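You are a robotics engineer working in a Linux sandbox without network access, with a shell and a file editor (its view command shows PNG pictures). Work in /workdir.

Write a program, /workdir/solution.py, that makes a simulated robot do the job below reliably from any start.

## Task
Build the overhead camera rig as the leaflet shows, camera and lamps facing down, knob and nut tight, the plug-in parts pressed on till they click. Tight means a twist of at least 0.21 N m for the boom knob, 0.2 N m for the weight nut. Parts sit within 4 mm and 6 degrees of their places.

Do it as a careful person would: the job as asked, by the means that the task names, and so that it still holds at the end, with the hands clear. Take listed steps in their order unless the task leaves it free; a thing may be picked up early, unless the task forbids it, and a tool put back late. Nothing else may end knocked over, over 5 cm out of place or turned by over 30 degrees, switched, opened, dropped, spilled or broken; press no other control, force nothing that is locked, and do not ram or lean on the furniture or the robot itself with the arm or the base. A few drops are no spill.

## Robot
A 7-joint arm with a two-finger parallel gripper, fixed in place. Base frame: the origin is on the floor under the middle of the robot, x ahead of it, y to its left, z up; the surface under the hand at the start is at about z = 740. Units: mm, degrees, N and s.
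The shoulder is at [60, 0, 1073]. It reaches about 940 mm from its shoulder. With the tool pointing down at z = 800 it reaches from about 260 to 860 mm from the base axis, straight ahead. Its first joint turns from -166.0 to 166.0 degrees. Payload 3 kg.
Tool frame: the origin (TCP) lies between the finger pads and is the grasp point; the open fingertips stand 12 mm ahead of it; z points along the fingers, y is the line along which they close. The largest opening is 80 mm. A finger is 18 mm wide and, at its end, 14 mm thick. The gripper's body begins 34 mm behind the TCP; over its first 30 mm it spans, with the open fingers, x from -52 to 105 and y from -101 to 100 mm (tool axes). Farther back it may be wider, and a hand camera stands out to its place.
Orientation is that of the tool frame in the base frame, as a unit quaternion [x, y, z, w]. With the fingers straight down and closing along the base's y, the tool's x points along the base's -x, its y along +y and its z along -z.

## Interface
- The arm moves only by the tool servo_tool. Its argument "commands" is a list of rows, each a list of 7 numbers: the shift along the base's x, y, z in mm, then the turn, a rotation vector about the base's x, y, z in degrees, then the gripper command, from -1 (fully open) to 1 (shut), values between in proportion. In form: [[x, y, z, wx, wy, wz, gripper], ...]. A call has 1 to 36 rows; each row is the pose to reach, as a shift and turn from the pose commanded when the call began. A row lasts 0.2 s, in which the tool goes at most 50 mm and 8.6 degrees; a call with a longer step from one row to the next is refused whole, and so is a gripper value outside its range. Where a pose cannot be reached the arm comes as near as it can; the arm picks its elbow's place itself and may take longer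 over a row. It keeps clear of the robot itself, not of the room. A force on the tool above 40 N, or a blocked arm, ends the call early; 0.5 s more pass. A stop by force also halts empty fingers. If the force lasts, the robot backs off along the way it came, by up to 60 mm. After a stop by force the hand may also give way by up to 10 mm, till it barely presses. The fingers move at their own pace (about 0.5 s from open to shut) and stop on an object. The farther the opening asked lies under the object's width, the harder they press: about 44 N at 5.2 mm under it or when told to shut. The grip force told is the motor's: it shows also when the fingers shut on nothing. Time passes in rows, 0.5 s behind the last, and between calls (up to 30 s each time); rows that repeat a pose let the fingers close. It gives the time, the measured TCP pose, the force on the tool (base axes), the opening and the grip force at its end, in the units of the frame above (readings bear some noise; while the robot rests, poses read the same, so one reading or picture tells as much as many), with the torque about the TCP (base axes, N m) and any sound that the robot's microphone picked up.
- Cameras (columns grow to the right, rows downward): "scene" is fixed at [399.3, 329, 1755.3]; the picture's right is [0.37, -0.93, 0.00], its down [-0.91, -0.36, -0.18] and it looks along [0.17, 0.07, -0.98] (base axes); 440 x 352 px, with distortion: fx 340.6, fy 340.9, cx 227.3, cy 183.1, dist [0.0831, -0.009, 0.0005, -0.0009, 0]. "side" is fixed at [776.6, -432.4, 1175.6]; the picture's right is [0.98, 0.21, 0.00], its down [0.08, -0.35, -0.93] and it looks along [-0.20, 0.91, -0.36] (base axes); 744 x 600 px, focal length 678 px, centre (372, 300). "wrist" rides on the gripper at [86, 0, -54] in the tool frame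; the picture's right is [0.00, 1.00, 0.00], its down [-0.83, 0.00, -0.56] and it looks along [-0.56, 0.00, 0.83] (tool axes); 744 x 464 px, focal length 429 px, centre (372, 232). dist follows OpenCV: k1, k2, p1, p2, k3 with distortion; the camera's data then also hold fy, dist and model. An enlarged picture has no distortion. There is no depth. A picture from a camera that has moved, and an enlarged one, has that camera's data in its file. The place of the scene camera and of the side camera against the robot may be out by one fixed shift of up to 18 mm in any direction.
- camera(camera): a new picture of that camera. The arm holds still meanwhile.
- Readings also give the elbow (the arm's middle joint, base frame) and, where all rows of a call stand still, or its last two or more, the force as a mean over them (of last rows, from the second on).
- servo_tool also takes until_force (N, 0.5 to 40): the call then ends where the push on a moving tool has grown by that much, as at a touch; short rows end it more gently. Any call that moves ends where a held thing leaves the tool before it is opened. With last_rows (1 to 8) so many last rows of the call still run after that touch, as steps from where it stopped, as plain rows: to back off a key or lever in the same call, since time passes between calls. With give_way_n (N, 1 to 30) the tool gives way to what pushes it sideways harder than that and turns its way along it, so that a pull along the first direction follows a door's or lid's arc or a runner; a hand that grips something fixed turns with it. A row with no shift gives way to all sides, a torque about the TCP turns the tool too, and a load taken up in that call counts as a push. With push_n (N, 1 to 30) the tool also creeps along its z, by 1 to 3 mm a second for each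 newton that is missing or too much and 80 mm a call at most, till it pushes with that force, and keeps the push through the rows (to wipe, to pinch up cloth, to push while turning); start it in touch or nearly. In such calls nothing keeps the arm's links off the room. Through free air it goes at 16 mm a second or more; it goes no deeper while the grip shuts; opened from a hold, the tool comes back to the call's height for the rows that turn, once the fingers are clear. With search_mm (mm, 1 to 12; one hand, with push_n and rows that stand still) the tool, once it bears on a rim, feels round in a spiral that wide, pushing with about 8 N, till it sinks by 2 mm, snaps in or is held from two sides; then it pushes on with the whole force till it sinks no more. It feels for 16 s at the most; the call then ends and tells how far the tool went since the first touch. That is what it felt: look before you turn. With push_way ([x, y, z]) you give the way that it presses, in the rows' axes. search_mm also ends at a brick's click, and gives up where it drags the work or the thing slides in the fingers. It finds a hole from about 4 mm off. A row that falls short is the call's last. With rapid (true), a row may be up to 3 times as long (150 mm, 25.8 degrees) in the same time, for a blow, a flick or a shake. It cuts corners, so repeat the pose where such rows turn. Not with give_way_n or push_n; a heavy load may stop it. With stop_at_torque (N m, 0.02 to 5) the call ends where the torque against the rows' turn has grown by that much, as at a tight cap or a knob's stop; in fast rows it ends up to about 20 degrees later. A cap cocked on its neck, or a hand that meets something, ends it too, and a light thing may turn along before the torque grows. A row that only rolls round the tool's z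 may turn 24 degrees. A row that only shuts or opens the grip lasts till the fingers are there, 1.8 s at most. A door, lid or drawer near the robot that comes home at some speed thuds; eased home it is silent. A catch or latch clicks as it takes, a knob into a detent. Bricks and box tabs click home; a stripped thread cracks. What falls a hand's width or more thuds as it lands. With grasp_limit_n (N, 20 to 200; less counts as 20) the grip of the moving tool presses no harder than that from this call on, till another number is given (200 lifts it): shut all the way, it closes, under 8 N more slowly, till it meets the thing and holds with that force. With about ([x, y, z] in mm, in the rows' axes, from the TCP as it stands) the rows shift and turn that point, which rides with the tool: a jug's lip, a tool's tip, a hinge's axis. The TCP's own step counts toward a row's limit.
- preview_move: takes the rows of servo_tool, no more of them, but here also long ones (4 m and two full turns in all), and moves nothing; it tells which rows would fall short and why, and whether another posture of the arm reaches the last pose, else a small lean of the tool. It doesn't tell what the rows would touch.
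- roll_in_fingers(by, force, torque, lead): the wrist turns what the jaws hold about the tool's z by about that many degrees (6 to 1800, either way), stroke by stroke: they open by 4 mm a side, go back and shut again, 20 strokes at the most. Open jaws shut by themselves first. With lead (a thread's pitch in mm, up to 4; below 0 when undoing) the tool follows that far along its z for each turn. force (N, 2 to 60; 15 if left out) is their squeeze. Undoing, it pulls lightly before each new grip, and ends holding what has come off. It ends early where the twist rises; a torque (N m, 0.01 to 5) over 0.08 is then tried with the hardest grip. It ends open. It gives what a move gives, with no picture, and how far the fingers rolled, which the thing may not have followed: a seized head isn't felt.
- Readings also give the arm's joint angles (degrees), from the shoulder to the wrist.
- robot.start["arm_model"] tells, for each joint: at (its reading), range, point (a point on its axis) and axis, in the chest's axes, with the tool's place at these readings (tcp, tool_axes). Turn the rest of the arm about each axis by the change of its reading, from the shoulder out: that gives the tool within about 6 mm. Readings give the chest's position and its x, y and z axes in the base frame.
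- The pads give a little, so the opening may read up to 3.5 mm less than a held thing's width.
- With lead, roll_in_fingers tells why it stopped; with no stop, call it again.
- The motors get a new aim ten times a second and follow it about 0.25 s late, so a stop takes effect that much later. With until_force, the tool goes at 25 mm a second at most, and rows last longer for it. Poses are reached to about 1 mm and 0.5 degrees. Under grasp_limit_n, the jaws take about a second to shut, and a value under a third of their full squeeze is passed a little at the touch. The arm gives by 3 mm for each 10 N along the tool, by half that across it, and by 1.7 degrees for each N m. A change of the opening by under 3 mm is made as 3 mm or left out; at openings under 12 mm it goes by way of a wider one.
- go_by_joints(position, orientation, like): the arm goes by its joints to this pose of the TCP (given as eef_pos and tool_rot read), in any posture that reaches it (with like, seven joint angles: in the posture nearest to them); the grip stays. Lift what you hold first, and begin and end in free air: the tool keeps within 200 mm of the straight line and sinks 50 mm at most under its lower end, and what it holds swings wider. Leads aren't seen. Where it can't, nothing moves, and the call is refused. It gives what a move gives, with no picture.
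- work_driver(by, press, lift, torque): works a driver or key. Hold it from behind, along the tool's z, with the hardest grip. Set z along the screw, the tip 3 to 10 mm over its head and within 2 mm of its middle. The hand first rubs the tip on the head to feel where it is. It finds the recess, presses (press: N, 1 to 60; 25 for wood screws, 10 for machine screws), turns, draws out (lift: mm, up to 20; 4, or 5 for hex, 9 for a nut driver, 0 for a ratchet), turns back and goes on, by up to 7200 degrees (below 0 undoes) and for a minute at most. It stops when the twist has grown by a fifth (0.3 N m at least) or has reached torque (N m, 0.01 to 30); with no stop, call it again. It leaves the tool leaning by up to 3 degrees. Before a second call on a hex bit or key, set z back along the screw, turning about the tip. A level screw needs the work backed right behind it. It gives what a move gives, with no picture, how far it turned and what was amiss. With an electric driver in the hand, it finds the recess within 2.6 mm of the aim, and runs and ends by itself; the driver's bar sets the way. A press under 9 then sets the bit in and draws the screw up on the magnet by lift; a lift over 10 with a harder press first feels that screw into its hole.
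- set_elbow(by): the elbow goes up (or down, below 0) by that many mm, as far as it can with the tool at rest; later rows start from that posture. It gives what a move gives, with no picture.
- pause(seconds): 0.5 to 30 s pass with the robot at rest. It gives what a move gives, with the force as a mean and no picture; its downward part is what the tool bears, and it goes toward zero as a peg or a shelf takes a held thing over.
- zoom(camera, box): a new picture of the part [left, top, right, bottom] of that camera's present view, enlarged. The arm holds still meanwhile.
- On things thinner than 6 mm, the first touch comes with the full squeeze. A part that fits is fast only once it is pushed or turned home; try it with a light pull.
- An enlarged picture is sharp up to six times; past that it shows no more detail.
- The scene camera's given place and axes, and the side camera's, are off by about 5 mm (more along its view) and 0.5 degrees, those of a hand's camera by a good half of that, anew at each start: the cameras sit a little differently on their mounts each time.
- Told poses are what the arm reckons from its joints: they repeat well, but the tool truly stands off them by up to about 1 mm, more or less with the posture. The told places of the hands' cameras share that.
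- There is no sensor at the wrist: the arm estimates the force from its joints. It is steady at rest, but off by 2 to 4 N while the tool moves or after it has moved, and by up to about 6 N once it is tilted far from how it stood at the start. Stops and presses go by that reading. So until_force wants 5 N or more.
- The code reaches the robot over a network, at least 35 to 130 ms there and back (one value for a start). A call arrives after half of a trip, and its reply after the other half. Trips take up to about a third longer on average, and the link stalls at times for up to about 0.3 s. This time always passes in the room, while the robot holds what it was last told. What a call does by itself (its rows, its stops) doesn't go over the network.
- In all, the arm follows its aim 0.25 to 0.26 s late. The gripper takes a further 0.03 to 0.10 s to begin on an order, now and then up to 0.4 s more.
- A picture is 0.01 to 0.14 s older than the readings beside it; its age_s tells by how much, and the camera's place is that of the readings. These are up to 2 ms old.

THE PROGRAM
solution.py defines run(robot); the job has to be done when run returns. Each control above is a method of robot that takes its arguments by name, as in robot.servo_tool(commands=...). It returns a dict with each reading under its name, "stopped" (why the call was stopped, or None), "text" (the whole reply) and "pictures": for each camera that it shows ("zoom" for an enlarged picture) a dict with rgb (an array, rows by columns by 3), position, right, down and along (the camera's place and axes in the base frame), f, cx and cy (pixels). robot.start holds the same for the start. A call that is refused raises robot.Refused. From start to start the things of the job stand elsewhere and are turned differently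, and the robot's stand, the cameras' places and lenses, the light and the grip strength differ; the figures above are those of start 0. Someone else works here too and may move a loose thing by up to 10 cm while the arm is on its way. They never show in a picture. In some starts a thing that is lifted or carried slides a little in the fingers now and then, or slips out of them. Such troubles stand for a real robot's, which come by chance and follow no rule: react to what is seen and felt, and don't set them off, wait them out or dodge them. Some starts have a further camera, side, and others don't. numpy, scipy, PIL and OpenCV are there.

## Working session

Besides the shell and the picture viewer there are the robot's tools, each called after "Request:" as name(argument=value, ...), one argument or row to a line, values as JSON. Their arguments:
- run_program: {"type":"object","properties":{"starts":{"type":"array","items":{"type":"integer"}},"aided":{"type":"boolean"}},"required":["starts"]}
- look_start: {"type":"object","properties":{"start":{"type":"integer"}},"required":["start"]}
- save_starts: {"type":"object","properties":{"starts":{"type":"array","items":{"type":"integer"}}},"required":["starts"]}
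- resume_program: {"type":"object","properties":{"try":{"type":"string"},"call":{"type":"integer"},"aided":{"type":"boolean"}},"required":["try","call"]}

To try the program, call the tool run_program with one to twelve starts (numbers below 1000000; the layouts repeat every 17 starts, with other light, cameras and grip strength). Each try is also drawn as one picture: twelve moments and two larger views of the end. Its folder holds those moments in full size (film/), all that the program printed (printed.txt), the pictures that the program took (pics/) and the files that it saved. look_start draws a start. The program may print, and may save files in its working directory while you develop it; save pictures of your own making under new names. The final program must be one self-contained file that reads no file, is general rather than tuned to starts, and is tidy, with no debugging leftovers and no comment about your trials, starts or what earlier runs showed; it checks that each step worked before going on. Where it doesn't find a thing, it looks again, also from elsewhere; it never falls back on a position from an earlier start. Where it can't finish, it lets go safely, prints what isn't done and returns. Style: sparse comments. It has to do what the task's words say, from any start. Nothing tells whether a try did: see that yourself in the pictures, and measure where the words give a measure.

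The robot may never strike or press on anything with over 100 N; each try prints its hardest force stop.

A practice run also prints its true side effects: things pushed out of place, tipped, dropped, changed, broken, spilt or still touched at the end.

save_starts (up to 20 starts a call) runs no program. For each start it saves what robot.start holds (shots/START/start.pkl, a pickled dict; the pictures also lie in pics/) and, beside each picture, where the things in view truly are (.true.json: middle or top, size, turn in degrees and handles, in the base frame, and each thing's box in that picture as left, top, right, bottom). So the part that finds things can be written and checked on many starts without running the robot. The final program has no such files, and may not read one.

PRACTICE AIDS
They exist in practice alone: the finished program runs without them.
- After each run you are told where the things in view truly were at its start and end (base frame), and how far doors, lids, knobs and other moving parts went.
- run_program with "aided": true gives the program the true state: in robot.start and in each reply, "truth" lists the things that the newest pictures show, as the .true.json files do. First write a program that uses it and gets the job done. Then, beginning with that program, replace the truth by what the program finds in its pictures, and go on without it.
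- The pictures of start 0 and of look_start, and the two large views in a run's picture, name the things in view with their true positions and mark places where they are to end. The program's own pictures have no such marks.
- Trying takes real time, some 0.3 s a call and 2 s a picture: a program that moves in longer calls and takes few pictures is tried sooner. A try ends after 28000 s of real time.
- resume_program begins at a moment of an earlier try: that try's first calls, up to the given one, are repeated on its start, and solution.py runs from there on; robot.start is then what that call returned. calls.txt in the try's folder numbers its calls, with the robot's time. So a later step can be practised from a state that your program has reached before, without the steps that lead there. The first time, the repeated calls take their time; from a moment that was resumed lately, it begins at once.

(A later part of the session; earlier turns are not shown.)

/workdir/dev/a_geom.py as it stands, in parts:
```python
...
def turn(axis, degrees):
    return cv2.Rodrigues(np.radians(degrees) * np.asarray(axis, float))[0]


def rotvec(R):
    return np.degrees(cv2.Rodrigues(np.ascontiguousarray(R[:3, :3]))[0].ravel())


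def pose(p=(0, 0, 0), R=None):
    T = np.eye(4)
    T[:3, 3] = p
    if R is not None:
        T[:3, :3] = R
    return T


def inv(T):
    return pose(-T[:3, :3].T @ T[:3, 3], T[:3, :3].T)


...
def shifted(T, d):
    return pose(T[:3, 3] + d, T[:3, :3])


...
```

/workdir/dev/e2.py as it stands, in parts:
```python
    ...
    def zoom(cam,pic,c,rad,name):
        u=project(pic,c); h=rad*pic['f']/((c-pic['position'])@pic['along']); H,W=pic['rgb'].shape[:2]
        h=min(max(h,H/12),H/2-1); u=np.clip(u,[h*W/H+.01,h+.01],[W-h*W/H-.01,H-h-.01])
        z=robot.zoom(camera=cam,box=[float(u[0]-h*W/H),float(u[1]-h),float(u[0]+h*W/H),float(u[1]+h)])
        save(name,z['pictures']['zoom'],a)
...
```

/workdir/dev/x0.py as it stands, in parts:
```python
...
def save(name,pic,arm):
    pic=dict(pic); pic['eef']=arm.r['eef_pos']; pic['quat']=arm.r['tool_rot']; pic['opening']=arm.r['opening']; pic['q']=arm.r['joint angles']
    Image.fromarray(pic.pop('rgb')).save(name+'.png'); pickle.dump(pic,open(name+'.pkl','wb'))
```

```bash
cd /workdir; cat dev/b_view.py dev/c_parts.py dev/dbg.py dev/x0.py dev/e3.py
```

```text
class View:
    """A picture with its camera's pose (x right, y down, z along) and what blocks the sight."""

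    def __init__(self, picture, camera, tool=None, blinds=()):
        self.rgb = np.ascontiguousarray(picture["rgb"], np.uint8)
        self.f, self.centre = picture["f"], np.array([picture["cx"], picture["cy"]]) - 0.5
        self.camera, self.tool, self.blinds = camera, tool, list(blinds)
        self.tone = cv2.GaussianBlur(np.log(self.rgb.astype(np.float32) + 25), (0, 0), 1.0)

    @property
    def eye(self):
        return self.camera[:3, 3]

    def project(self, P):
        Q = apply(inv(self.camera), P)
        z = np.maximum(Q[..., 2], 1.0)
        return self.centre + self.f * Q[..., :2] / z[..., None], z

    def sees(self, P, others=(), border=4):
        uv, z = self.project(P)
        ok = (z > 20) & np.all((uv > border) & (uv < np.array(self.rgb.shape[1::-1]) - border), axis=1)
        for shape, T in (*self.blinds, *others):
            ray, to = unit(P - self.eye), apply(T, shape.middle) - self.eye
            near = np.flatnonzero(ok & (np.linalg.norm(np.cross(ray, to), axis=1) < shape.radius + 2))
            if len(near):
                ok[near] = ~shape.hides(apply(inv(T), P[near]), apply(inv(T), self.eye))
        return ok

    def edges(self, shape, T, others=()):
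        """Points of the shape's visible edges, and the normals of their planes of sight."""
        E = shape.edges(apply(inv(T), self.eye))
        P = apply(T, E[:, :3])
        N = np.cross(unit(P - self.eye), E[:, 3:] @ T[:3, :3].T)
        ok = (np.linalg.norm(N, axis=1) > 0.3) & self.sees(P, others)
        return P[ok], unit(N[ok])

    def steps(self, P, N, reach):
        """Where, in mm along N, the picture has sharp steps near each point, and how clear they are."""
        uv, z = self.project(P)
        n = self.project(P + 0.1 * N)[0] - uv
        along = self.project(P + 0.1 * unit(np.cross(N, P - self.eye)))[0] - uv
        t = unit(along)
        across = np.c_[-t[:, 1], t[:, 0]]
        scale = 10 * np.sum(n * across, axis=1)
        half = int(reach * np.median(np.abs(scale))) + 7
        k = np.arange(-half, half + 1)
        profile = 0
        for side in (-3, -1.5, 0, 1.5, 3):
            at = (uv + side * t)[:, None] + k[None, :, None] * across[:, None]
            at = at.astype(np.float32)
            profile += cv2.remap(self.tone, at[..., 0], at[..., 1], cv2.INTER_LINEAR, None, cv2.BORDER_REPLICATE)
        slope = np.gradient(profile / 5, axis=1)
        sharp = np.linalg.norm(slope - 0.7 * cv2.blur(slope, (11, 1)), axis=2)
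        a, b, c = sharp[:, :-2], sharp[:, 1:-1], sharp[:, 2:]
        peak = (b >= a) & (b > c) & (b >= 0.35 * cv2.dilate(b, np.ones((1, 11))))
        fine = np.clip(0.5 * (a - c) / np.minimum(a - 2 * b + c, -1e-6), -0.5, 0.5)
        clear = peak * b ** 2 / (b ** 2 + 0.02 ** 2)
        best = np.argsort(-clear, axis=1)[:, :8]
        offset = (k[1:-1] + fine) / scale[:, None]
        return np.take_along_axis(offset, best, 1), np.take_along_axis(clear, best, 1)


def pull(offset, clear, at, sigma):
    """The offset that the steps near `at` vote for, and the weight of that vote."""
    w = clear * np.exp(-0.5 * ((offset - at[:, None]) / sigma) ** 2)
    total = w.sum(axis=1)
    return (w * offset).sum(axis=1) / (total + 1e-9), total / (total + 0.3)


def fit(shape, T, views, slack, others=(), sigmas=(2.0, 1.0, 0.5, 0.3), axes=None):
    """Refines a pose on the edges; slack holds the expected error along and about `axes`."""
    axes = np.eye(3) if axes is None else axes
    basis = np.kron(np.eye(2), axes) * np.asarray(slack, float)
    first, about, x = T, apply(T, shape.middle), np.zeros(6)
    score, count = 0.0, 0
    for sigma in sigmas:
        rows = []
        for view in views:
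            P, N = view.edges(shape, T, others)
            if len(P) > 5:
                J = np.c_[N, np.radians(np.cross(P - about - (basis @ x)[:3], N))] @ basis
                rows.append((J, *view.steps(P, N, 2.5 * sigma)))
        if not rows:
            return first, 0.0, 0
        J, offset, clear = (np.vstack(r) for r in zip(*rows))
        dx, stiff = np.zeros(6), 0.25 / max(sigma, 0.3) ** 2
        for _ in range(10):
            aim, w = pull(offset, clear, J @ dx, sigma)
            dx = np.linalg.solve(stiff * (J.T * w) @ J + np.eye(6), stiff * (J.T * w) @ aim - x)
        x = x + dx
        T = nudged(first, basis @ x, about)
        near = clear * np.exp(-0.5 * ((offset - (J @ dx)[:, None]) / max(sigma, 0.4)) ** 2)
        score, count = near.max(axis=1).mean(), len(J)
    return T, score, count


def standing(low=0.0, R=None):
    return pose((0, 0, low), R)


def lying(radius):
    return pose((0, 0, radius), turn(Y, 90))


def capsized(height):
    return pose((0, 0, height), turn(X, 180))


class Kind:
    """A sort of part: its shape, its symmetry about z (0: round), how it can rest and be held."""

    def __init__(self, name, shape, symmetry, paint, rests, holds=()):
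        self.name, self.shape, self.symmetry, self.paint = name, shape, symmetry, paint
        self.rests, self.holds = rests, holds


def boom_shape():
    solids = [
        Rod(30, (0, 13.6), "grey", at=(-70, 0)),
        Rod(7.8, (13.6, 55), at=(-70, 0)),
        Block((-59, -16), 19.8, (0, 13.6), "grey"),
        Block(32, 32, (0, 19.6), "grey", Block(13.5, 13.5, (-0.01, 19.61))),
        Block((16, 101), 19.8, (0, 13.6), "grey"),
        Rod(5.5, (13.6, 24.2), at=(62, 0)),
        Block((101, 169), 51.4, (0, 3.8), "grey", Rod(35, (-0.01, 3.81), at=(135, 0))),
        Block((101, 169), 51.4, (3.8, 13.5), "grey", Block((104.7, 165.3), 44.6, (3.79, 10.8))),
    ]
    for side in (-1, 1):
        at = (135, 62 * side)
        solids.append(Rod(42.7, (0, 11.5), "grey", Rod(33.2, (-0.01, 11.51), at=at), at=at))
        solids.append(Block((127, 143), sorted((25.7 * side, 42 * side)), (0, 11), "grey"))
    return Shape(*solids, step=2.5)


BASE = Kind("base", Shape(
    Rod(130, (0, 15.7), "black"), Rod((130, 122.2), (15.7, 20), "black", rims=(1,)),
    Block(18, 18, (20, 40.6), "steel"), step=2.5), 4, "black", [standing()])
THICK = Kind("thick pole", Shape(
    Block(27, 27, (0, 85), "blue", Block(18.6, 18.6, (-0.01, 23))), Block(15.2, 15.2, (85, 104), "steel")),
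    4, "blue", [lying(13.5), standing()])
THIN = Kind("thin pole", Shape(
    Block(23, 23, (0, 79.7), "steel", Block(15.8, 15.8, (-0.01, 21))), Block(13, 13, (79.7, 98.3), "steel"),
    Rod(8, (98.3, 111.8), "steel")), 4, "steel", [standing(), lying(11.5)])
BOOM = Kind("boom", boom_shape(), 1, "grey", [standing()])
KNOB = Kind("boom knob", Shape(Rod(33, (0, 17), "orange"), step=1.5), 0, "orange", [standing(), lying(16.5)])
WEIGHT = Kind("counterweight", Shape(
    Rod(39.8, (0, 8.8), "steel", Rod(9.3, (-0.01, 8.81))),
    Rod((39.8, 38.4), (8.8, 10), "steel", Rod((9.3, 11.4), (8.79, 10.01), rims=(1,)), rims=(1,)), step=1.5),
    0, "steel", [standing()])
NUT = Kind("weight nut", Shape(Rod(27, (0, 15.9), "brass"), step=1.5), 0, "brass", [standing(), lying(13.5)])
CAMERA = Kind("camera", Shape(
    Rod(31, (0, 13), "black"), Block(58, 41.2, (13, 37.3), "black"),
    Block(41.9, 29.6, (37.3, 42), "black", Block(36.7, 24.6, (38, 42.01)))), 2, "black", [standing()])
BATTERY = Kind("battery", Shape(Block(36, 24, (0, 17.6), "green"), step=1.5), 2, "green", [standing()])
LAMP = Kind("lamp", Shape(
    Rod(31.6, (0, 13.7), "white"), Rod(40.2, (13.7, 27.7), "white"),
    Rod((40.2, 36.2), (27.7, 30), "white", rims=(1,)), Rod(12, (30, 30.2), rims=(1,)), step=1.5),
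    0, "white", [standing()])
MICROPHONE = Kind("microphone", Shape(
    Rod(19.7, (0, 30), "black"), Rod(14, (30, 45.5), "steel"), Rod((14, 10), (45.5, 47.6), "steel", rims=(1,)),
    step=1.5), 0, "black", [lying(9.9), standing()])
WINDSHIELD = Kind("windshield", Shape(
    Rod(28, (0, 17.5), "red"), Rod((28, 25.2), (17.5, 24.4), "red", rims=()),
    Rod((25.2, 13.2), (24.4, 30), "red", rims=()), step=1.5), 0, "red", [standing()])
import pickle
from PIL import Image
TILT=np.radians(34.24)
MOUNT=pose([86,0,-54],np.array([[0,1,0],[-np.cos(TILT),0,-np.sin(TILT)],[-np.sin(TILT),0,np.cos(TILT)]]).T)
def loadview(name):
    p=pickle.load(open(name+'.pkl','rb')); p['rgb']=np.array(Image.open(name+'.png').convert('RGB'))
    R=Rotation.from_matrix(np.c_[p['right'],p['down'],p['along']]).as_matrix()
    if name.endswith('_s'): v=View(p,pose(p['position'],R))
    else:
        tool=pose(p['eef'],R@MOUNT[:3,:3].T); v=View(p,tool@MOUNT,tool)
    v.p=p; return v
def draw(view,items,others=(),k=1,col=(0,255,0)):
    im=cv2.resize(view.rgb,None,fx=k,fy=k,interpolation=cv2.INTER_CUBIC)
    for shape,T in items:
        P,N=view.edges(shape,T,others)
        for u in view.project(P)[0]: cv2.circle(im,tuple(np.round(((u+.5)*k-.5)*16).astype(int)),14,col,-1,cv2.LINE_AA,4)
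    return im
def tile(ims,n,out,w=None):
    if w: ims=[cv2.resize(i,(w,int(i.shape[0]*w/i.shape[1])),interpolation=cv2.INTER_AREA) for i in ims]
    H=max(i.shape[0] for i in ims);W=max(i.shape[1] for i in ims)
    M=np.zeros((H*((len(ims)+n-1)//n),W*n,3),np.uint8)
    for k,i in enumerate(ims): M[k//n*H:k//n*H+i.shape[0],k%n*W:k%n*W+i.shape[1]]=i
    Image.fromarray(M).save(out)
def ground(view,uv,z):
    d=view.camera[:3,:3]@np.r_[(np.array(uv)-view.centre)/view.f,1]; return view.eye+d*(z-view.eye[2])/d[2]
np.set_printoptions(precision=2,suppress=True,linewidth=160)
import glob
def kinds(): return {'rig base':BASE,'boom arm':BOOM,'counterweight':WEIGHT,'small camera':CAMERA,'puck lamp':LAMP,'thick pole':THICK,'thin pole':THIN,'boom knob':KNOB,'weight nut':NUT,'camera battery':BATTERY,'plug-in microphone':MICROPHONE,'foam windshield':WINDSHIELD}
def truepose(t):
    R=turn(Z,t['yaw'])@turn(Y,t['tilt']); off=np.array([42 if t['name']=='boom arm' else 0,0,t['size'][2]/2])
    return pose(np.array(t['centre'])-R@off,R)
import numpy as np, time, pickle
from scipy.spatial.transform import Rotation as Rot
from PIL import Image
def rz(a): return Rot.from_euler('z',a,degrees=True).as_matrix()
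def ry(a): return Rot.from_euler('y',a,degrees=True).as_matrix()
def rx(a): return Rot.from_euler('x',a,degrees=True).as_matrix()
DOWN=np.diag([-1.,1,-1])
def short(r): return {k:v for k,v in r.items() if k not in('pictures','truth','text','chest position','chest axes','arm_model')}
class Arm:
    def __init__(s,robot):
        s.robot=robot; s.r=robot.start; s.sync(); s.g=-1.; s.n=0
    def sync(s):
        s.p=np.array(s.r['eef_pos'],float); s.R=Rot.from_quat(s.r['tool_rot']).as_matrix()
    def move(s,p=None,R=None,step=45,turn=8,hold=0,**kw):
        p=s.p if p is None else np.array(p,float); R=s.R if R is None else R
        while True:
            d=p-s.p; w=Rot.from_matrix(R@s.R.T).as_rotvec(degrees=True)
            n=max(1,int(np.ceil(max(np.linalg.norm(d)/step,np.linalg.norm(w)/turn))))
            m=min(n,36-hold)
            rows=[[*(d*k/n),*(w*k/n),s.g] for k in range(1,m+1)]
            if m==n: rows+= [rows[-1]]*hold
            s.r=s.robot.servo_tool(commands=[[float(v) for v in r] for r in rows],**kw)
            if s.r['stopped']:
                print('STOP',s.r['text'].replace('\n','; ')); s.sync(); return s.r
            s.p=s.p+d*m/n; s.R=Rot.from_rotvec(w*m/n,degrees=True).as_matrix()@s.R
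            if m==n: return s.r
    def grip(s,mm,**kw):
        s.g=float(np.clip(1-mm/40,-1,1))
        s.r=s.robot.servo_tool(commands=[[0,0,0,0,0,0,s.g]]*2,**kw); return s.r
def project(pic,X):
    d=np.asarray(X,float)-pic['position']; z=d@pic['along']
    return np.stack([pic['cx']+pic['f']*(d@pic['right'])/z,pic['cy']+pic['f']*(d@pic['down'])/z],-1)
def save(name,pic,arm):
    pic=dict(pic); pic['eef']=arm.r['eef_pos']; pic['quat']=arm.r['tool_rot']; pic['opening']=arm.r['opening']; pic['q']=arm.r['joint angles']
    Image.fromarray(pic.pop('rgb')).save(name+'.png'); pickle.dump(pic,open(name+'.pkl','wb'))
def run(robot):
    a=Arm(robot)
    sc=robot.start['pictures']['scene']
    aim=sc['position']+sc['along']*(740-sc['position'][2])/sc['along'][2]
    az0=np.degrees(np.arctan2(aim[1],aim[0]-60)); print('aim',aim,az0)
    def shot(name,box=None,cam='wrist'):
        r=robot.camera(camera=cam) if box is None else robot.zoom(camera=cam,box=box)
        pic=dict(list(r['pictures'].values())[0]); pic['truth']=r.get('truth'); save(name,pic,a)
    k=0
    for daz in(-40,0,40):
        az=az0+daz
        R=rz(az)@ry(8)@DOWN; p=np.array([60,0,1150])+rz(az)[:,0]*470
        t0=a.r['time']; t=time.time()
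        a.r=robot.go_by_joints(position=list(map(float,p)),orientation=list(map(float,Rot.from_matrix(R).as_quat())),like=[float(az),0,0,110,0,70,0]); a.sync()
        print(p,a.r['time']-t0,time.time()-t,short(a.r))
        if k==0: a.grip(0)
        shot(f'ov{k}'); k+=1
    for g in(0,30,60):
        a.grip(g); shot(f'fing{g}',[372-186,464-232,372+186,464])
    shot('scene',cam='scene')
```

View /workdir/start0/pics/000_scene.png

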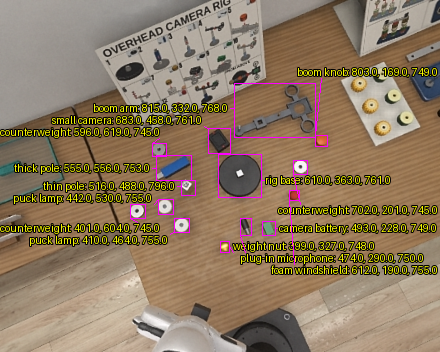

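View /workdir/start0/pics/000_side.png

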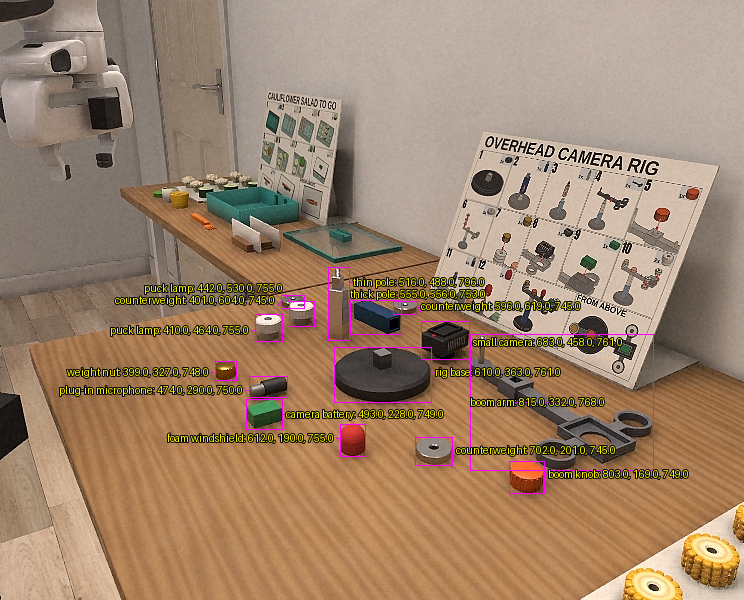

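```bash
cd /workdir; cat dev/t_ik.py; ls shots/0 shots/0/pics; python3 - <<'E'
import json,glob,pickle,numpy as np
t=json.load(open(glob.glob('shots/0/pics/*scene.true.json')[0]))
print(json.dumps(t)[:2500])
s=pickle.load(open('shots/0/start.pkl','rb'))
print(s.keys()); print(s['arm_model'])
E
```

```text
import sys; sys.path.insert(0,'dev')
from x0 import *
d=pickle.load(open('shots/0/start.pkl','rb'))
m=d['arm_model']; A=np.array(m['axis']); A/=np.linalg.norm(A,axis=1)[:,None]; Pt=np.array(m['point'])+d['chest position']; q0=np.array(m['at'])
tcp=np.array(m['tcp'])+d['chest position']; R0=np.array(m['tool_axes']).T
def fk(q):
    R=np.eye(3);t=np.zeros(3);ax=[];pt=[]
    for i in range(7):
        ax.append(R@A[i]);pt.append(R@Pt[i]+t)
        Ri=Rot.from_rotvec(A[i]*np.radians(q[i]-q0[i])).as_matrix()
        t=t+R@(Pt[i]-Ri@Pt[i]);R=R@Ri
    return R@tcp+t,R@R0,np.array(ax),np.array(pt)
np.set_printoptions(precision=2,suppress=True,linewidth=150)
p,R,ax,pt=fk(np.zeros(7)); print(p,R,ax,pt,sep='\n')
def track(q,p1,R1,n=40):
    p0,Ra,_,_=fk(q); w=Rot.from_matrix(R1@Ra.T).as_rotvec()
    for k in range(1,n+1):
        pk=p0+(p1-p0)*k/n; Rk=Rot.from_rotvec(w*k/n).as_matrix()@Ra
        for it in range(3):
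            p,R,ax,pt=fk(q); J=np.vstack([np.cross(ax,p-pt).T/1000,ax.T])
            e=np.r_[(pk-p)/1000,Rot.from_matrix(Rk@R.T).as_rotvec()]
            q=q+np.degrees(np.linalg.pinv(J)@e)
    return q
q=q0.copy()
for p,quat,qt in (([499.7, 99.3, 999.7],[-0.001, 1.0, 0.001, -0.001],[42.6, -12.7, -29.8, 142.3, -8.1, 49.0, 18.8]),([666.7, 68.6, 999.6],[-0.105, 0.994, 0.0, -0.001],[36.1, 17.2, -31.9, 109.7, 10.9, 56.2, -12.9]),([666.9, 69.0, 999.9],[0.779, -0.627, -0.001, 0.001],[26.0, 15.7, -20.9, 109.8, 6.7, 55.7, -100.4]),([666.5, 68.8, 1000.3],[0.627, 0.779, 0.0, 0.0],[49.6, 20.7, -47.0, 109.6, 17.9, 57.3, 72.3])):
    if qt[6]==72.3: q=track(q,np.array(p),rz(12)@DOWN)
    q=track(q,np.array(p),Rot.from_quat(quat).as_matrix()); print(q,qt,fk(np.array(qt))[0]-p); q=np.array(qt)
shots/0:
pics
start.pkl

shots/0/pics:
000_scene.json
000_scene.png
000_scene.true.json
000_side.json
000_side.png
000_side.true.json
000_wrist.json
000_wrist.png
000_wrist.true.json
{"time_s": 0.0, "things": [{"name": "rig base", "centre": [610.0, 363.0, 761.0], "size": [130.0, 130.0, 42.0], "yaw": -45.0, "tilt": 0, "foot_top_z": [740.0, 782.0], "box": [218, 154, 261, 197]}, {"name": "boom arm", "centre": [815.0, 332.0, 768.0], "size": [254.0, 167.0, 56.0], "yaw": -47.0, "tilt": 0, "foot_top_z": [740.0, 796.0], "box": [234, 83, 315, 137]}, {"name": "counterweight", "centre": [401.0, 604.0, 745.0], "size": [40.0, 38.0, 10.0], "yaw": -43.0, "tilt": 0, "foot_top_z": [740.0, 750.0], "box": [130, 204, 145, 218]}, {"name": "counterweight", "centre": [596.0, 619.0, 745.0], "size": [40.0, 38.0, 10.0], "yaw": -94.0, "tilt": 0, "foot_top_z": [740.0, 750.0], "box": [152, 143, 166, 156]}, {"name": "counterweight", "centre": [702.0, 201.0, 745.0], "size": [40.0, 38.0, 10.0], "yaw": -93.0, "tilt": 0, "foot_top_z":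 [740.0, 750.0], "box": [293, 160, 307, 174]}, {"name": "small camera", "centre": [683.0, 458.0, 761.0], "size": [59.0, 43.0, 43.0], "yaw": 56.0, "tilt": 0, "foot_top_z": [740.0, 783.0], "box": [208, 128, 230, 153]}, {"name": "puck lamp", "centre": [410.0, 464.0, 755.0], "size": [40.0, 40.0, 30.0], "yaw": -26.0, "tilt": 0, "foot_top_z": [740.0, 770.0], "box": [174, 218, 189, 232]}, {"name": "puck lamp", "centre": [442.0, 530.0, 755.0], "size": [40.0, 40.0, 30.0], "yaw": -100.0, "tilt": 0, "foot_top_z": [740.0, 770.0], "box": [158, 199, 173, 214]}, {"name": "thick pole", "centre": [555.0, 556.0, 753.0], "size": [27.0, 27.0, 105.0], "yaw": 142.0, "tilt": 90, "foot_top_z": [740.0, 767.0], "box": [156, 155, 191, 180]}, {"name": "thin pole", "centre": [516.0, 488.0, 796.0], "size": [23.0, 23.0, 113.0], "yaw": -12.0, "tilt": 0, "foot_top_z": [740.0, 853.0], "box": [181, 180, 195, 195]}, {"name": "boom knob", "centre": [803.0, 169.0, 749.0], "size": [33.0, 33.0, 18.0], "yaw": 68.0, "tilt": 0, "foot_top_z": [740.0, 758.0], "box": [315, 135, 327, 146]}, {"name": "weight nut", "centre": [399.0, 327.0, 748.0], "size": [27.0, 27.0, 17.0], "yaw": -81.0, "tilt": 0, "foot_top_z": [740.0, 757.0], "box": [220, 241, 229, 252]}, {"name": "camera battery", "centre": [493.0, 228.0, 749.0], "size": [36.0, 24.0, 19.0], "yaw": -137.0, "tilt": 0, "foot_top_z": [740.0, 759.0], "box": [262, 221, 275, 235]}, {"name": "plug-in microphone", "centre": [474.0, 290.0, 750.0], "size": [20.0, 20.0, 48.0], "yaw": -137.0, "tilt": 90, "foot_top_z": [740.0, 760.0], "box": [240, 218, 251, 235]}, {"name": "foam windshield", "centre": [612.0, 190.0, 755.0], "size": [28.0, 28.0, 30
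dict_keys(['stopped', 'text', 'time', 'eef_pos', 'tool_rot', 'contact_force', 'ft_torque', 'opening', 'finger_force', 'joint angles', 'elbow', 'chest position', 'chest axes', 'pictures', 'arm_model'])
{'at': [61.23, -29.19, 1.03, 155.04, 0.64, 54.09, 61.7], 'range': [[-164.0, 164.0], [-99.0, 99.0], [-164.0, 164.0], [6.0, 174.0], [-164.0, 164.0], [-33.0, 179.0], [-209.0, 119.0]], 'point': [[60.0, 0.0, 0.0], [60.0, 0.0, 0.0], [-14.2, -135.1, 275.9], [19.2, -71.3, 316.1], [188.5, 246.0, 158.1], [188.5, 246.0, 158.1], [230.2, 323.6, 51.2]], 'axis': [[0.0, 0.0, 1.0], [-0.8765, 0.4813, 0.0], [-0.2348, -0.4275, 0.873], [-0.884, 0.4674, -0.0088], [0.3835, 0.7141, -0.5856], [-0.8809, 0.4732, 0.0003], [0.0002, 0.001, -1.0]], 'slides': [False, False, False, False, False, False, False], 'tcp': [230.2, 323.7, -48.8], 'tool_axes': [[-1.0, -0.001, -0.0002], [-0.001, 1.0, 0.001], [0.0002, 0.001, -1.0]]}
```

```bash
cd /workdir; cat > dev/lay.py <<'E'
import json,glob,pickle,numpy as np
import cv2
from PIL import Image
ims=[]
allt={}
for s in range(17):
    T={}
    for f in sorted(glob.glob(f'shots/{s}/pics/*.true.json')):
        for t in json.load(open(f))['things']:
            T[(t['name'],tuple(t['centre']))]=t
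    allt[s]=list(T.values())
    d=pickle.load(open(f'shots/{s}/start.pkl','rb'))
    im=np.full((440,440,3),255,np.uint8)
    def px(p): return (int(220-p[1]*0.22),int(300-p[0]*0.22))
    base=[t for t in T.values() if t['name']=='rig base'][0]
    c=np.array(base['centre'][:2])
    def px(p): return (int(220-(p[1]-c[1])*0.5),int(220-(p[0]-c[0])*0.5))
    for r in (300,500,798): cv2.circle(im,px((60,0)),int(r*.5),(200,200,200),1)
    for t in T.values():
        a=np.radians(t['yaw']); sx,sy,sz=t['size']
        if t['tilt']>60: sx=sz
        u=np.array([np.cos(a),np.sin(a)]);v=np.array([-u[1],u[0]]);p=np.array(t['centre'][:2])
        col={'rig base':(0,0,0),'boom arm':(100,100,100),'thick pole':(0,0,255),'thin pole':(0,200,255),'boom knob':(255,128,0),'foam windshield':(255,0,0),'plug-in microphone':(255,0,255),'camera battery':(0,180,0)}.get(t['name'],(150,150,0))
        cv2.polylines(im,[np.array([px(p+i*u*sx/2+j*v*sy/2) for i,j in((1,1),(1,-1),(-1,-1),(-1,1))])],True,col,2)
        if t['tilt']>60 or t['name']=='boom arm': cv2.line(im,px(p),px(p+u*sx*.7),col,1)
    cv2.putText(im,f"{s} r={np.hypot(c[0]-60,c[1]):.0f} az={np.degrees(np.arctan2(c[1],c[0]-60)):.0f} yaw {base['yaw']:.0f}",(5,20),0,.6,(0,0,0),2)
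    ims.append(im)
    print(s,[ (t['name'],t['centre'],t['size'],t['yaw']) for t in T.values() if t['name'] not in('rig base','boom arm','counterweight','small camera','puck lamp','thick pole','thin pole','boom knob','weight nut','camera battery','plug-in microphone','foam windshield')][:1], len(T))
pickle.dump(allt,open('dev/layouts.pkl','wb'))
ims.append(ims[0]*0+255)
M=np.vstack([np.hstack(ims[i*6:i*6+6]) for i in range(3)])
Image.fromarray(M).resize((1980,990)).save('pics/lay.png')
E
python3 dev/lay.py | cut -c1-150
```

```text
0 [] 15
1 [] 15
2 [] 15
3 [] 15
4 [] 15
5 [('corn cob round', [596.0, -577.0, 759.0], [43.0, 41.0, 22.0], -90.0)] 16
6 [('corn cob round', [596.0, -627.0, 759.0], [43.0, 41.0, 22.0], -90.0)] 16
7 [] 15
8 [('corn cob round', [-57.0, -900.0, 759.0], [43.0, 41.0, 22.0], -135.0)] 16
9 [] 15
10 [] 15
11 [] 15
12 [] 15
13 [] 15
14 [] 15
15 [('corn cob round', [596.0, -527.0, 759.0], [43.0, 41.0, 22.0], -90.0)] 16
16 [] 15
```

View /workdir/pics/lay.png

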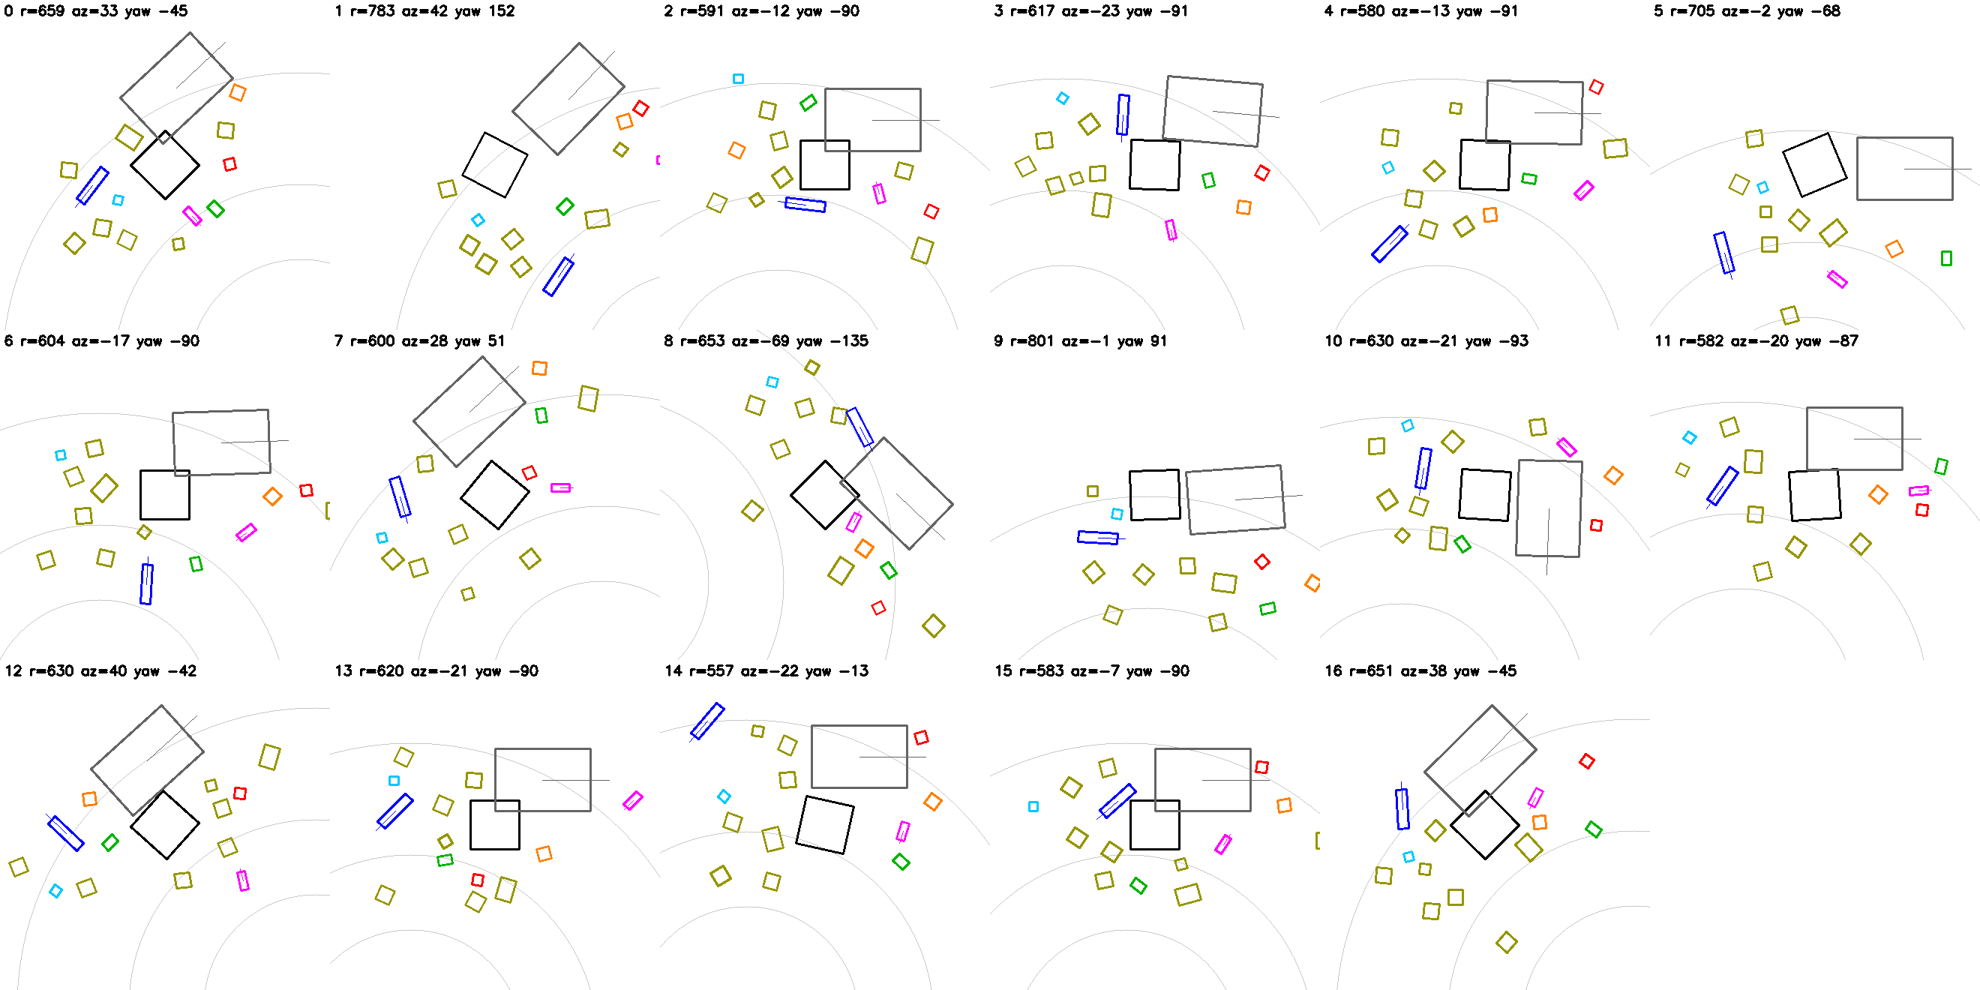

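```bash
cd /workdir; cat > dev/d_kin.py <<'E'


UPPER, FORE, PALM = np.array([[82.5, 0, 316], [-82.5, 0, 384], [-88, 0, 207]])
DOWN = np.diag([-1.0, 1.0, -1.0])


def spins(axis, radians):
    K = np.cross(np.eye(3), axis)
    a = np.asarray(radians)[..., None, None]
    return np.eye(3) + np.sin(a) * K + (1 - np.cos(a)) * (K @ K)


class Chain:
    """The arm's kinematics."""

    def __init__(self, start):
        model = start["arm_model"]
        self.shoulder = np.add(start["chest position"], model["point"][0])
        self.low, self.high = np.array(model["range"], float).T

    def forward(self, q):
        """The tool's pose, and the points from the shoulder to the last joint."""
        r = [turn(axis, a) for axis, a in zip((Z, Y, Z, Y, Z, Y, Z), q)]
        upper = r[0] @ r[1] @ r[2]
        fore = upper @ r[3]
        palm = fore @ r[4] @ r[5]
        elbow = self.shoulder + upper @ UPPER
        wrist = elbow + fore @ FORE
        bones = [elbow, wrist - 250 * fore[:, 2], wrist, wrist + palm[:, 0] * PALM[0]]
        return pose(wrist + palm @ PALM, palm @ r[6]), np.array(bones)

    def solutions(self, T):
        q7 = np.radians(np.arange(self.low[6] + 1, self.high[6], 2.5))
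        palm = T[:3, :3] @ spins(Z, -q7)
        wrist = T[:3, 3] - self.shoulder - palm @ PALM
        a, b = np.linalg.norm(UPPER), np.linalg.norm(FORE)
        bend = (np.sum(wrist ** 2, axis=1) - a * a - b * b) / (2 * a * b)
        ok = np.abs(bend) < 1
        q7, palm, wrist = q7[ok], palm[ok], wrist[ok]
        q4 = np.arccos(bend[ok]) + np.arccos(UPPER @ FORE / (a * b))
        s4, s6 = spins(Y, -q4) @ UPPER + FORE, np.einsum("nij,ni->nj", palm, wrist)
        lean = s4[:, 2] / np.hypot(s6[:, 0], s6[:, 2])
        out = []
        for sign in (-1, 1):
            q6 = sign * np.arccos(lean.clip(-1, 1)) - np.arctan2(s6[:, 0], s6[:, 2])
            s5 = np.einsum("nij,nj->ni", spins(Y, q6), s6)
            q5 = np.arctan2(s4[:, 1], s4[:, 0]) - np.arctan2(s5[:, 1], s5[:, 0])
            upper = palm @ spins(Y, -q6) @ spins(Z, -q5) @ spins(Y, -q4)
            for s in (-1, 1):
                q1 = np.arctan2(s * upper[:, 1, 2], s * upper[:, 0, 2])
                q3 = np.arctan2(s * upper[:, 2, 1], -s * upper[:, 2, 0])
                q = np.c_[q1, s * np.arccos(upper[:, 2, 2].clip(-1, 1)), q3, q4, q5, q6, q7]
                out.append(q[np.abs(lean) < 1])
        q = (np.degrees(np.vstack(out)) - self.low) % 360 + self.low
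        return q[np.all(q < self.high, axis=1)]

    def strain(self, q):
        """How awkward postures are; above 10 they are too near a limit."""
        room = np.minimum(q - self.low, self.high - q)
        room[..., 3] = np.minimum(room[..., 3], q[..., 3] - 27)
        return np.sum((1 - room / 35).clip(0) ** 3, axis=-1) * 25 + (q[..., 2] / 45) ** 2 + (q[..., 4] / 70) ** 2

    def posture(self, T, near=None):
        """The easiest joint angles for a pose, or those nearest to given ones, and their strain."""
        q = self.solutions(T)
        if not len(q):
            return None, np.inf
        strain = self.strain(q)
        best = np.argmin(strain if near is None else strain + np.sum((q - near) ** 2, axis=1) / 15 ** 2)
        return q[best], strain[best]
E
cat > dev/t6.py <<'E'
import pickle,time
for f in('a_geom','d_kin'): exec(open(f'dev/{f}.py').read())
np.set_printoptions(precision=1,suppress=True,linewidth=150)
s=pickle.load(open('shots/0/start.pkl','rb')); c=Chain(s)
print(c.forward(s['joint angles'])[0],s['eef_pos'])
for r,z in((300,760),(400,760),(600,760),(750,760),(780,760),(800,760),(700,1000),(750,1000),(780,1000),(700,1100),(450,1150),(300,1150)):
  for yaw,lean in((0,0),(90,0),(180,0),(0,20),(0,45),(180,45),(90,45)):
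    T=pose([60+r,0,z],turn(Z,yaw)@turn(Y,-lean)@DOWN); t=time.time(); q,k=c.posture(T); t=time.time()-t
    if q is not None: assert gap(c.forward(q)[0],T)[0]<.01
    print(f'{k:5.1f}',end=' ')
  print(r,z,round(t*1000,1),c.posture(pose([60+r,0,z],DOWN))[0])
E
python3 dev/t6.py; python3 - <<'E'
import pickle
for t in pickle.load(open('/workdir/dev/layouts.pkl','rb'))[10]: print(t['name'],t['centre'],t['yaw'])
E
```

```text
[[  -1.    -0.     0.   230.8]
 [  -0.     1.     0.   323.7]
 [  -0.     0.    -1.  1024.6]
 [   0.     0.     0.     1. ]] [230.3, 323.6, 1024.2]
  7.2   7.2   7.2  12.3   inf   0.1   3.4 300 760 0.6 [ -15.5   26.7   26.1  145.   132.5  -15.6 -125.5]
  1.4   1.4   1.4   4.2   inf   0.0   0.8 400 760 0.6 [ 26.   22.7 -17.3 150.5  40.9  10.1 -30.5]
  0.0   0.0   0.0   0.1  11.2   0.1   0.5 600 760 0.6 [  0.6  38.5  -0.6 114.    0.7  27.6  -0.5]
  0.0   0.0   0.0   0.0   3.6   inf   0.7 750 760 0.5 [ 0.6 61.1 -0.9 69.5  1.1 49.5 -0.5]
  0.5   0.5   0.5   0.0   2.6   inf   inf 780 760 0.4 [ 0.7 69.5 -1.2 53.5  1.4 57.  -0.5]
  inf   inf   inf   0.0   1.9   inf   inf 800 760 0.4 None
  0.0   0.0   0.1   0.0   0.5   inf   0.4 700 1000 0.6 [ 1.3 30.5 -1.6 85.9  0.9 63.6 -0.5]
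  0.0   0.0   0.1   0.0   0.1   inf   0.3 750 1000 0.5 [ 1.  41.8 -1.6 67.2  1.1 71.  -0.5]
  1.0   1.0   1.1   0.0   0.0   inf   3.9 780 1000 0.5 [ 0.9 51.7 -1.8 50.   1.4 78.3 -0.5]
  0.0   0.0   0.1   0.0   0.0   inf   0.4 700 1100 0.5 [ 1.5 27.5 -2.  75.8  0.9 76.7 -0.5]
  0.0   0.0   0.1   0.0   3.9   0.1   0.4 450 1150 0.6 [ -1.9 -19.7   1.7 127.8   0.6  71.8  -0.5]
  0.5   0.5   0.5   5.8  40.8   0.1   0.7 300 1150 0.6 [ -0.8 -48.2   0.6 148.6   0.5  79.6  -0.5]
rig base [648.0, -225.0, 761.0] -93.0
boom arm [612.0, -396.0, 768.0] 178.0
counterweight [635.0, 35.0, 745.0] 35.0
counterweight [618.0, -49.0, 745.0] 162.0
counterweight [829.0, -366.0, 745.0] 8.0
small camera [532.0, -101.0, 761.0] -4.0
puck lamp [778.0, 64.0, 755.0] 2.0
puck lamp [790.0, -139.0, 755.0] -42.0
thick pole [719.0, -61.0, 753.0] 171.0
thin pole [833.0, -19.0, 796.0] -67.0
boom knob [700.0, -568.0, 749.0] 141.0
weight nut [540.0, -5.0, 748.0] 138.0
camera battery [517.0, -165.0, 749.0] 37.0
plug-in microphone [775.0, -443.0, 750.0] 45.0
foam windshield [567.0, -522.0, 755.0] -4.0
```

```bash
cd /workdir; cat > dev/x1.py <<'E'

import pickle
from PIL import Image
np.set_printoptions(precision=1,suppress=True,linewidth=200)
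LOG=open('log.txt','w')
def log(*a): print(*a,file=LOG,flush=True)
def TT(r): return pose(r['eef_pos'],Rotation.from_quat(r['tool_rot']).as_matrix())
class A:
    def __init__(s,robot):
        s.robot=robot; s.r=robot.start; s.T=TT(s.r); s.g=1-s.r['opening']/40
        if s.r['finger_force']>3: s.g=1.
        s.c=Chain({'arm_model':{'point':[[60,0,0]],'range':[[-164.0, 164.0], [-99.0, 99.0], [-164.0, 164.0], [6.0, 174.0], [-164.0, 164.0], [-33.0, 179.0], [-209.0, 119.0]]},'chest position':[0,0,1073]}); s.n=0
    def note(s,tag):
        r=s.r; extra={k:v for k,v in r.items() if k not in('stopped','text','time','eef_pos','tool_rot','contact_force','ft_torque','opening','finger_force','joint angles','elbow','chest position','chest axes','pictures','truth','mean force')}
        log(f"{tag} t={r['time']} p={r['eef_pos']} F={r.get('mean force',r['contact_force'])} M={r['ft_torque']} op={r['opening']} ff={r['finger_force']}",r['stopped'] or '',extra or '')
    def go(s,T):
        q,k=s.c.posture(T); assert q is not None,T
        s.r=s.robot.go_by_joints(position=T[:3,3].tolist(),orientation=Rotation.from_matrix(T[:3,:3]).as_quat().tolist(),like=q.tolist()); s.T=T
        if s.r['stopped']: s.note('GO'); s.T=TT(s.r)
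    def line(s,T,step=30,hold=0,tag=None,**kw):
        d=T[:3,3]-s.T[:3,3]; w=rotvec(T[:3,:3]@s.T[:3,:3].T)
        n=min(36-hold,max(1,int(np.ceil(max(np.linalg.norm(d)/step,np.linalg.norm(w)/8)))))
        rows=[[*(d*k/n),*(w*k/n),s.g] for k in range(1,n+1)]; rows+=[rows[-1]]*hold
        s.r=s.robot.servo_tool(commands=np.array(rows).tolist(),**kw); s.T=T
        if s.r['stopped'] or kw: s.T=TT(s.r)
        if tag or s.r['stopped']: s.note(tag or 'LINE')
    def up(s,d,**kw): s.line(shifted(s.T,[0,0,d]),**kw)
    def grip(s,mm,tag=None,**kw):
        s.g=float(np.clip(1-mm/40,-1,1)); s.r=s.robot.servo_tool(commands=[[0,0,0,0,0,0,s.g]]*3,**kw)
        if tag: s.note(tag)
    def still(s,n,tag,**kw):
        s.r=s.robot.servo_tool(commands=[[0,0,0,0,0,0,s.g]]*n,**kw); s.note(tag)
        if kw: s.T=TT(s.r); log(s.r['text'].replace('\n','; ')[-400:])
    def truth(s,name,k=0):
        if not hasattr(s,'tr'): s.look()
        return [t for t in s.tr if t['name']==name][k]
    def look(s):
        r=s.robot.camera(camera='scene'); t=r['truth']; t=t['things'] if isinstance(t,dict) else t
        if not hasattr(s,'tr'): s.tr=[]
        s.tr=t+[x for x in s.tr if x['name'] not in [y['name'] for y in t]]
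    def shot(s,name,box=None):
        r=s.robot.camera(camera='wrist') if box is None else s.robot.zoom(camera='wrist',box=box)
        pic=dict(list(r['pictures'].values())[0]); pic['truth']=r.get('truth'); pic['eef']=r['eef_pos']; pic['opening']=r['opening']
        Image.fromarray(pic.pop('rgb')).save(name+'.png'); pickle.dump(pic,open(name+'.pkl','wb'))
        t=pic['truth']; t=t['things'] if isinstance(t,dict) else t
        s.tr=t+[x for x in s.tr if x['name'] not in [y['name'] for y in t]]
        return t
    def over(s,T,z=1060):
        if s.T[2,3]<z-1: s.up(z-s.T[2,3],step=45)
        s.go(shifted(T,[0,0,z-T[2,3]]))
def tool(p,yaw,lean=0): return pose(p,turn(Z,yaw)@turn(Y,-lean)@DOWN)
E
cat > dev/e4.py <<'E'
def run(robot):
    a=A(robot); a.look()
    b=a.truth('rig base'); B=np.array([*b['centre'][:2],740.]); by=b['yaw']
    t=a.truth('thick pole'); u=turn(Z,t['yaw'])[:,0]
    p=np.array(t['centre'])+u*12+[0,0,3.5]
    G=tool(p,t['yaw']+180,45); G=pose(p,G[:3,:3]@turn(Z,180))
    log('x',G[:3,0],'z',G[:3,2])
    a.grip(50); a.over(G,900); a.line(shifted(G,[0,0,30])); a.shot('pre'); a.line(G,hold=2,tag='at'); a.grip(0,'shut'); a.shot('held0'); a.up(120,tag='lifted'); log(a.shot('held1'))
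    R=turn(Z,t['yaw'])@turn(Y,90); part=pose(np.array(t['centre'])-u*52.5,R); hold=inv(part)@G
    best=min(((a.c.posture(pose(B+[0,0,20],turn(Z,by+90*k))@hold)[1],k) for k in range(4))); log(best)
    P=pose(B+[0,0,20],turn(Z,by+90*best[1]))@hold
    a.over(P,980); a.line(shifted(P,[0,0,32]),hold=3,tag='hover'); log(a.shot('hover'))
    for i in range(14):
        a.up(-3,hold=3,tag='down')
        if a.r['mean force'][2]>22 if 'mean force' in a.r else False: break
    log(a.shot('in'))
    a.up(6,hold=3,tag='pull');a.up(3,hold=3,tag='pull'); a.up(3,hold=3,tag='pull'); a.up(-8,hold=3,tag='back')
    a.grip(50); a.up(80); log([x for x in a.shot('after') if 'pole' in x['name'] or 'base' in x['name']])
E
cat dev/a_geom.py dev/d_kin.py dev/x1.py dev/e4.py > solution.py
```

```text
(no output)
```

Request:
run_program(
  starts=[10],
  aided=true,
)

```text
start 10: the program crashed; ended at 7 s after 5 calls; force stops 0; side effects: none; picture: runs/008_start10/film.png
truly, at the start (base frame, mm): rig base middle [648.0, -225.0, 761.0], turned -93.0 degrees; boom arm middle [612.0, -396.0, 768.0], turned 178.0 degrees; counterweight middle [635.0, 35.0, 745.0], turned 35.0 degrees; counterweight middle [618.0, -49.0, 745.0], turned 162.0 degrees; counterweight middle [829.0, -366.0, 745.0], turned 8.0 degrees; small camera middle [532.0, -101.0, 761.0], turned -4.0 degrees; puck lamp middle [778.0, 64.0, 755.0], turned 2.0 degrees; puck lamp middle [790.0, -139.0, 755.0], turned -42.0 degrees; thick pole middle [719.0, -61.0, 753.0], turned 171.0 degrees; thin pole middle [833.0, -19.0, 796.0], turned -67.0 degrees; boom knob middle [700.0, -568.0, 749.0], turned 141.0 degrees; weight nut middle [540.0, -5.0, 748.0], turned 138.0 degrees; camera battery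 middle [517.0, -165.0, 749.0], turned 37.0 degrees; plug-in microphone middle [775.0, -443.0, 750.0], turned 45.0 degrees; foam windshield middle [567.0, -522.0, 755.0], turned -4.0 degrees
truly, at the end (base frame, mm): rig base middle [648.0, -225.0, 761.0], turned -93.0 degrees; boom arm middle [612.0, -396.0, 768.0], turned 178.0 degrees; counterweight middle [635.0, 35.0, 745.0], turned 35.0 degrees; counterweight middle [618.0, -49.0, 745.0], turned 162.0 degrees; counterweight middle [829.0, -366.0, 745.0], turned 8.0 degrees; small camera middle [532.0, -101.0, 761.0], turned -4.0 degrees; puck lamp middle [778.0, 64.0, 755.0], turned 2.0 degrees; puck lamp middle [790.0, -139.0, 755.0], turned -42.0 degrees; thick pole middle [719.0, -61.0, 753.0], turned 171.0 degrees; thin pole middle [833.0, -19.0, 796.0], turned -67.0 degrees; boom knob middle [700.0, -568.0, 749.0], turned 141.0 degrees; weight nut middle [540.0, -5.0, 748.0], turned 138.0 degrees; camera battery middle [517.0, -165.0, 749.0], turned 37.0 degrees; plug-in microphone middle [775.0, -443.0, 750.0], turned 45.0 degrees; foam windshield middle [567.0, -522.0, 755.0], turned -4.0 degrees; leaflet middle [955.0, -298.0, 882.0], turned -90.0 degrees
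Traceback (most recent call last):
  File "solution.py", line 316, in run
    a.grip(50); a.over(G,900); a.line(shifted(G,[0,0,30])); a.shot('pre'); a.line(G,hold=2,tag='at'); a.grip(0,'shut'); a.shot('held0'); a.up(120,tag='lifted'); log(a.shot('held1'))
                                                            ~~~~~~^^^^^^^
  File "solution.py", line 300, in shot
    pic=dict(list(r['pictures'].values())[0]); pic['truth']=r.get('truth'); pic['eef']=r['eef_pos']; pic['opening']=r['opening']
                                                                                       ~^^^^^^^^^^^
KeyError: 'eef_pos'
```

```bash
cd /workdir; sed -i "s/pic\['eef'\]=r\['eef_pos'\]; pic\['opening'\]=r\['opening'\]/pic['eef']=s.r['eef_pos']; pic['opening']=s.r['opening']/" dev/x1.py
python3 - <<'E'
s=open('/workdir/dev/x1.py').read()
s=s.replace("        return t\n","        return '  '+'; '.join(f\"{x['name']} {x['centre']} {x['yaw']} {x['tilt']}\"+str({k:v for k,v in x.items() if k not in('name','centre','yaw','tilt','size','box','foot_top_z')} or '') for x in t if x['name'] in s.watch)\n").replace("class A:\n","class A:\n    watch=('rig base','thick pole')\n")
open('/workdir/dev/x1.py','w').write(s)
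s=open('/workdir/dev/e4.py').read()
s=s.replace("log([x for x in a.shot('after') if 'pole' in x['name'] or 'base' in x['name']])","log(a.shot('after'))")
open('/workdir/dev/e4.py','w').write(s)
E
cat dev/a_geom.py dev/d_kin.py dev/x1.py dev/e4.py > solution.py
```

```text
(no output)
```

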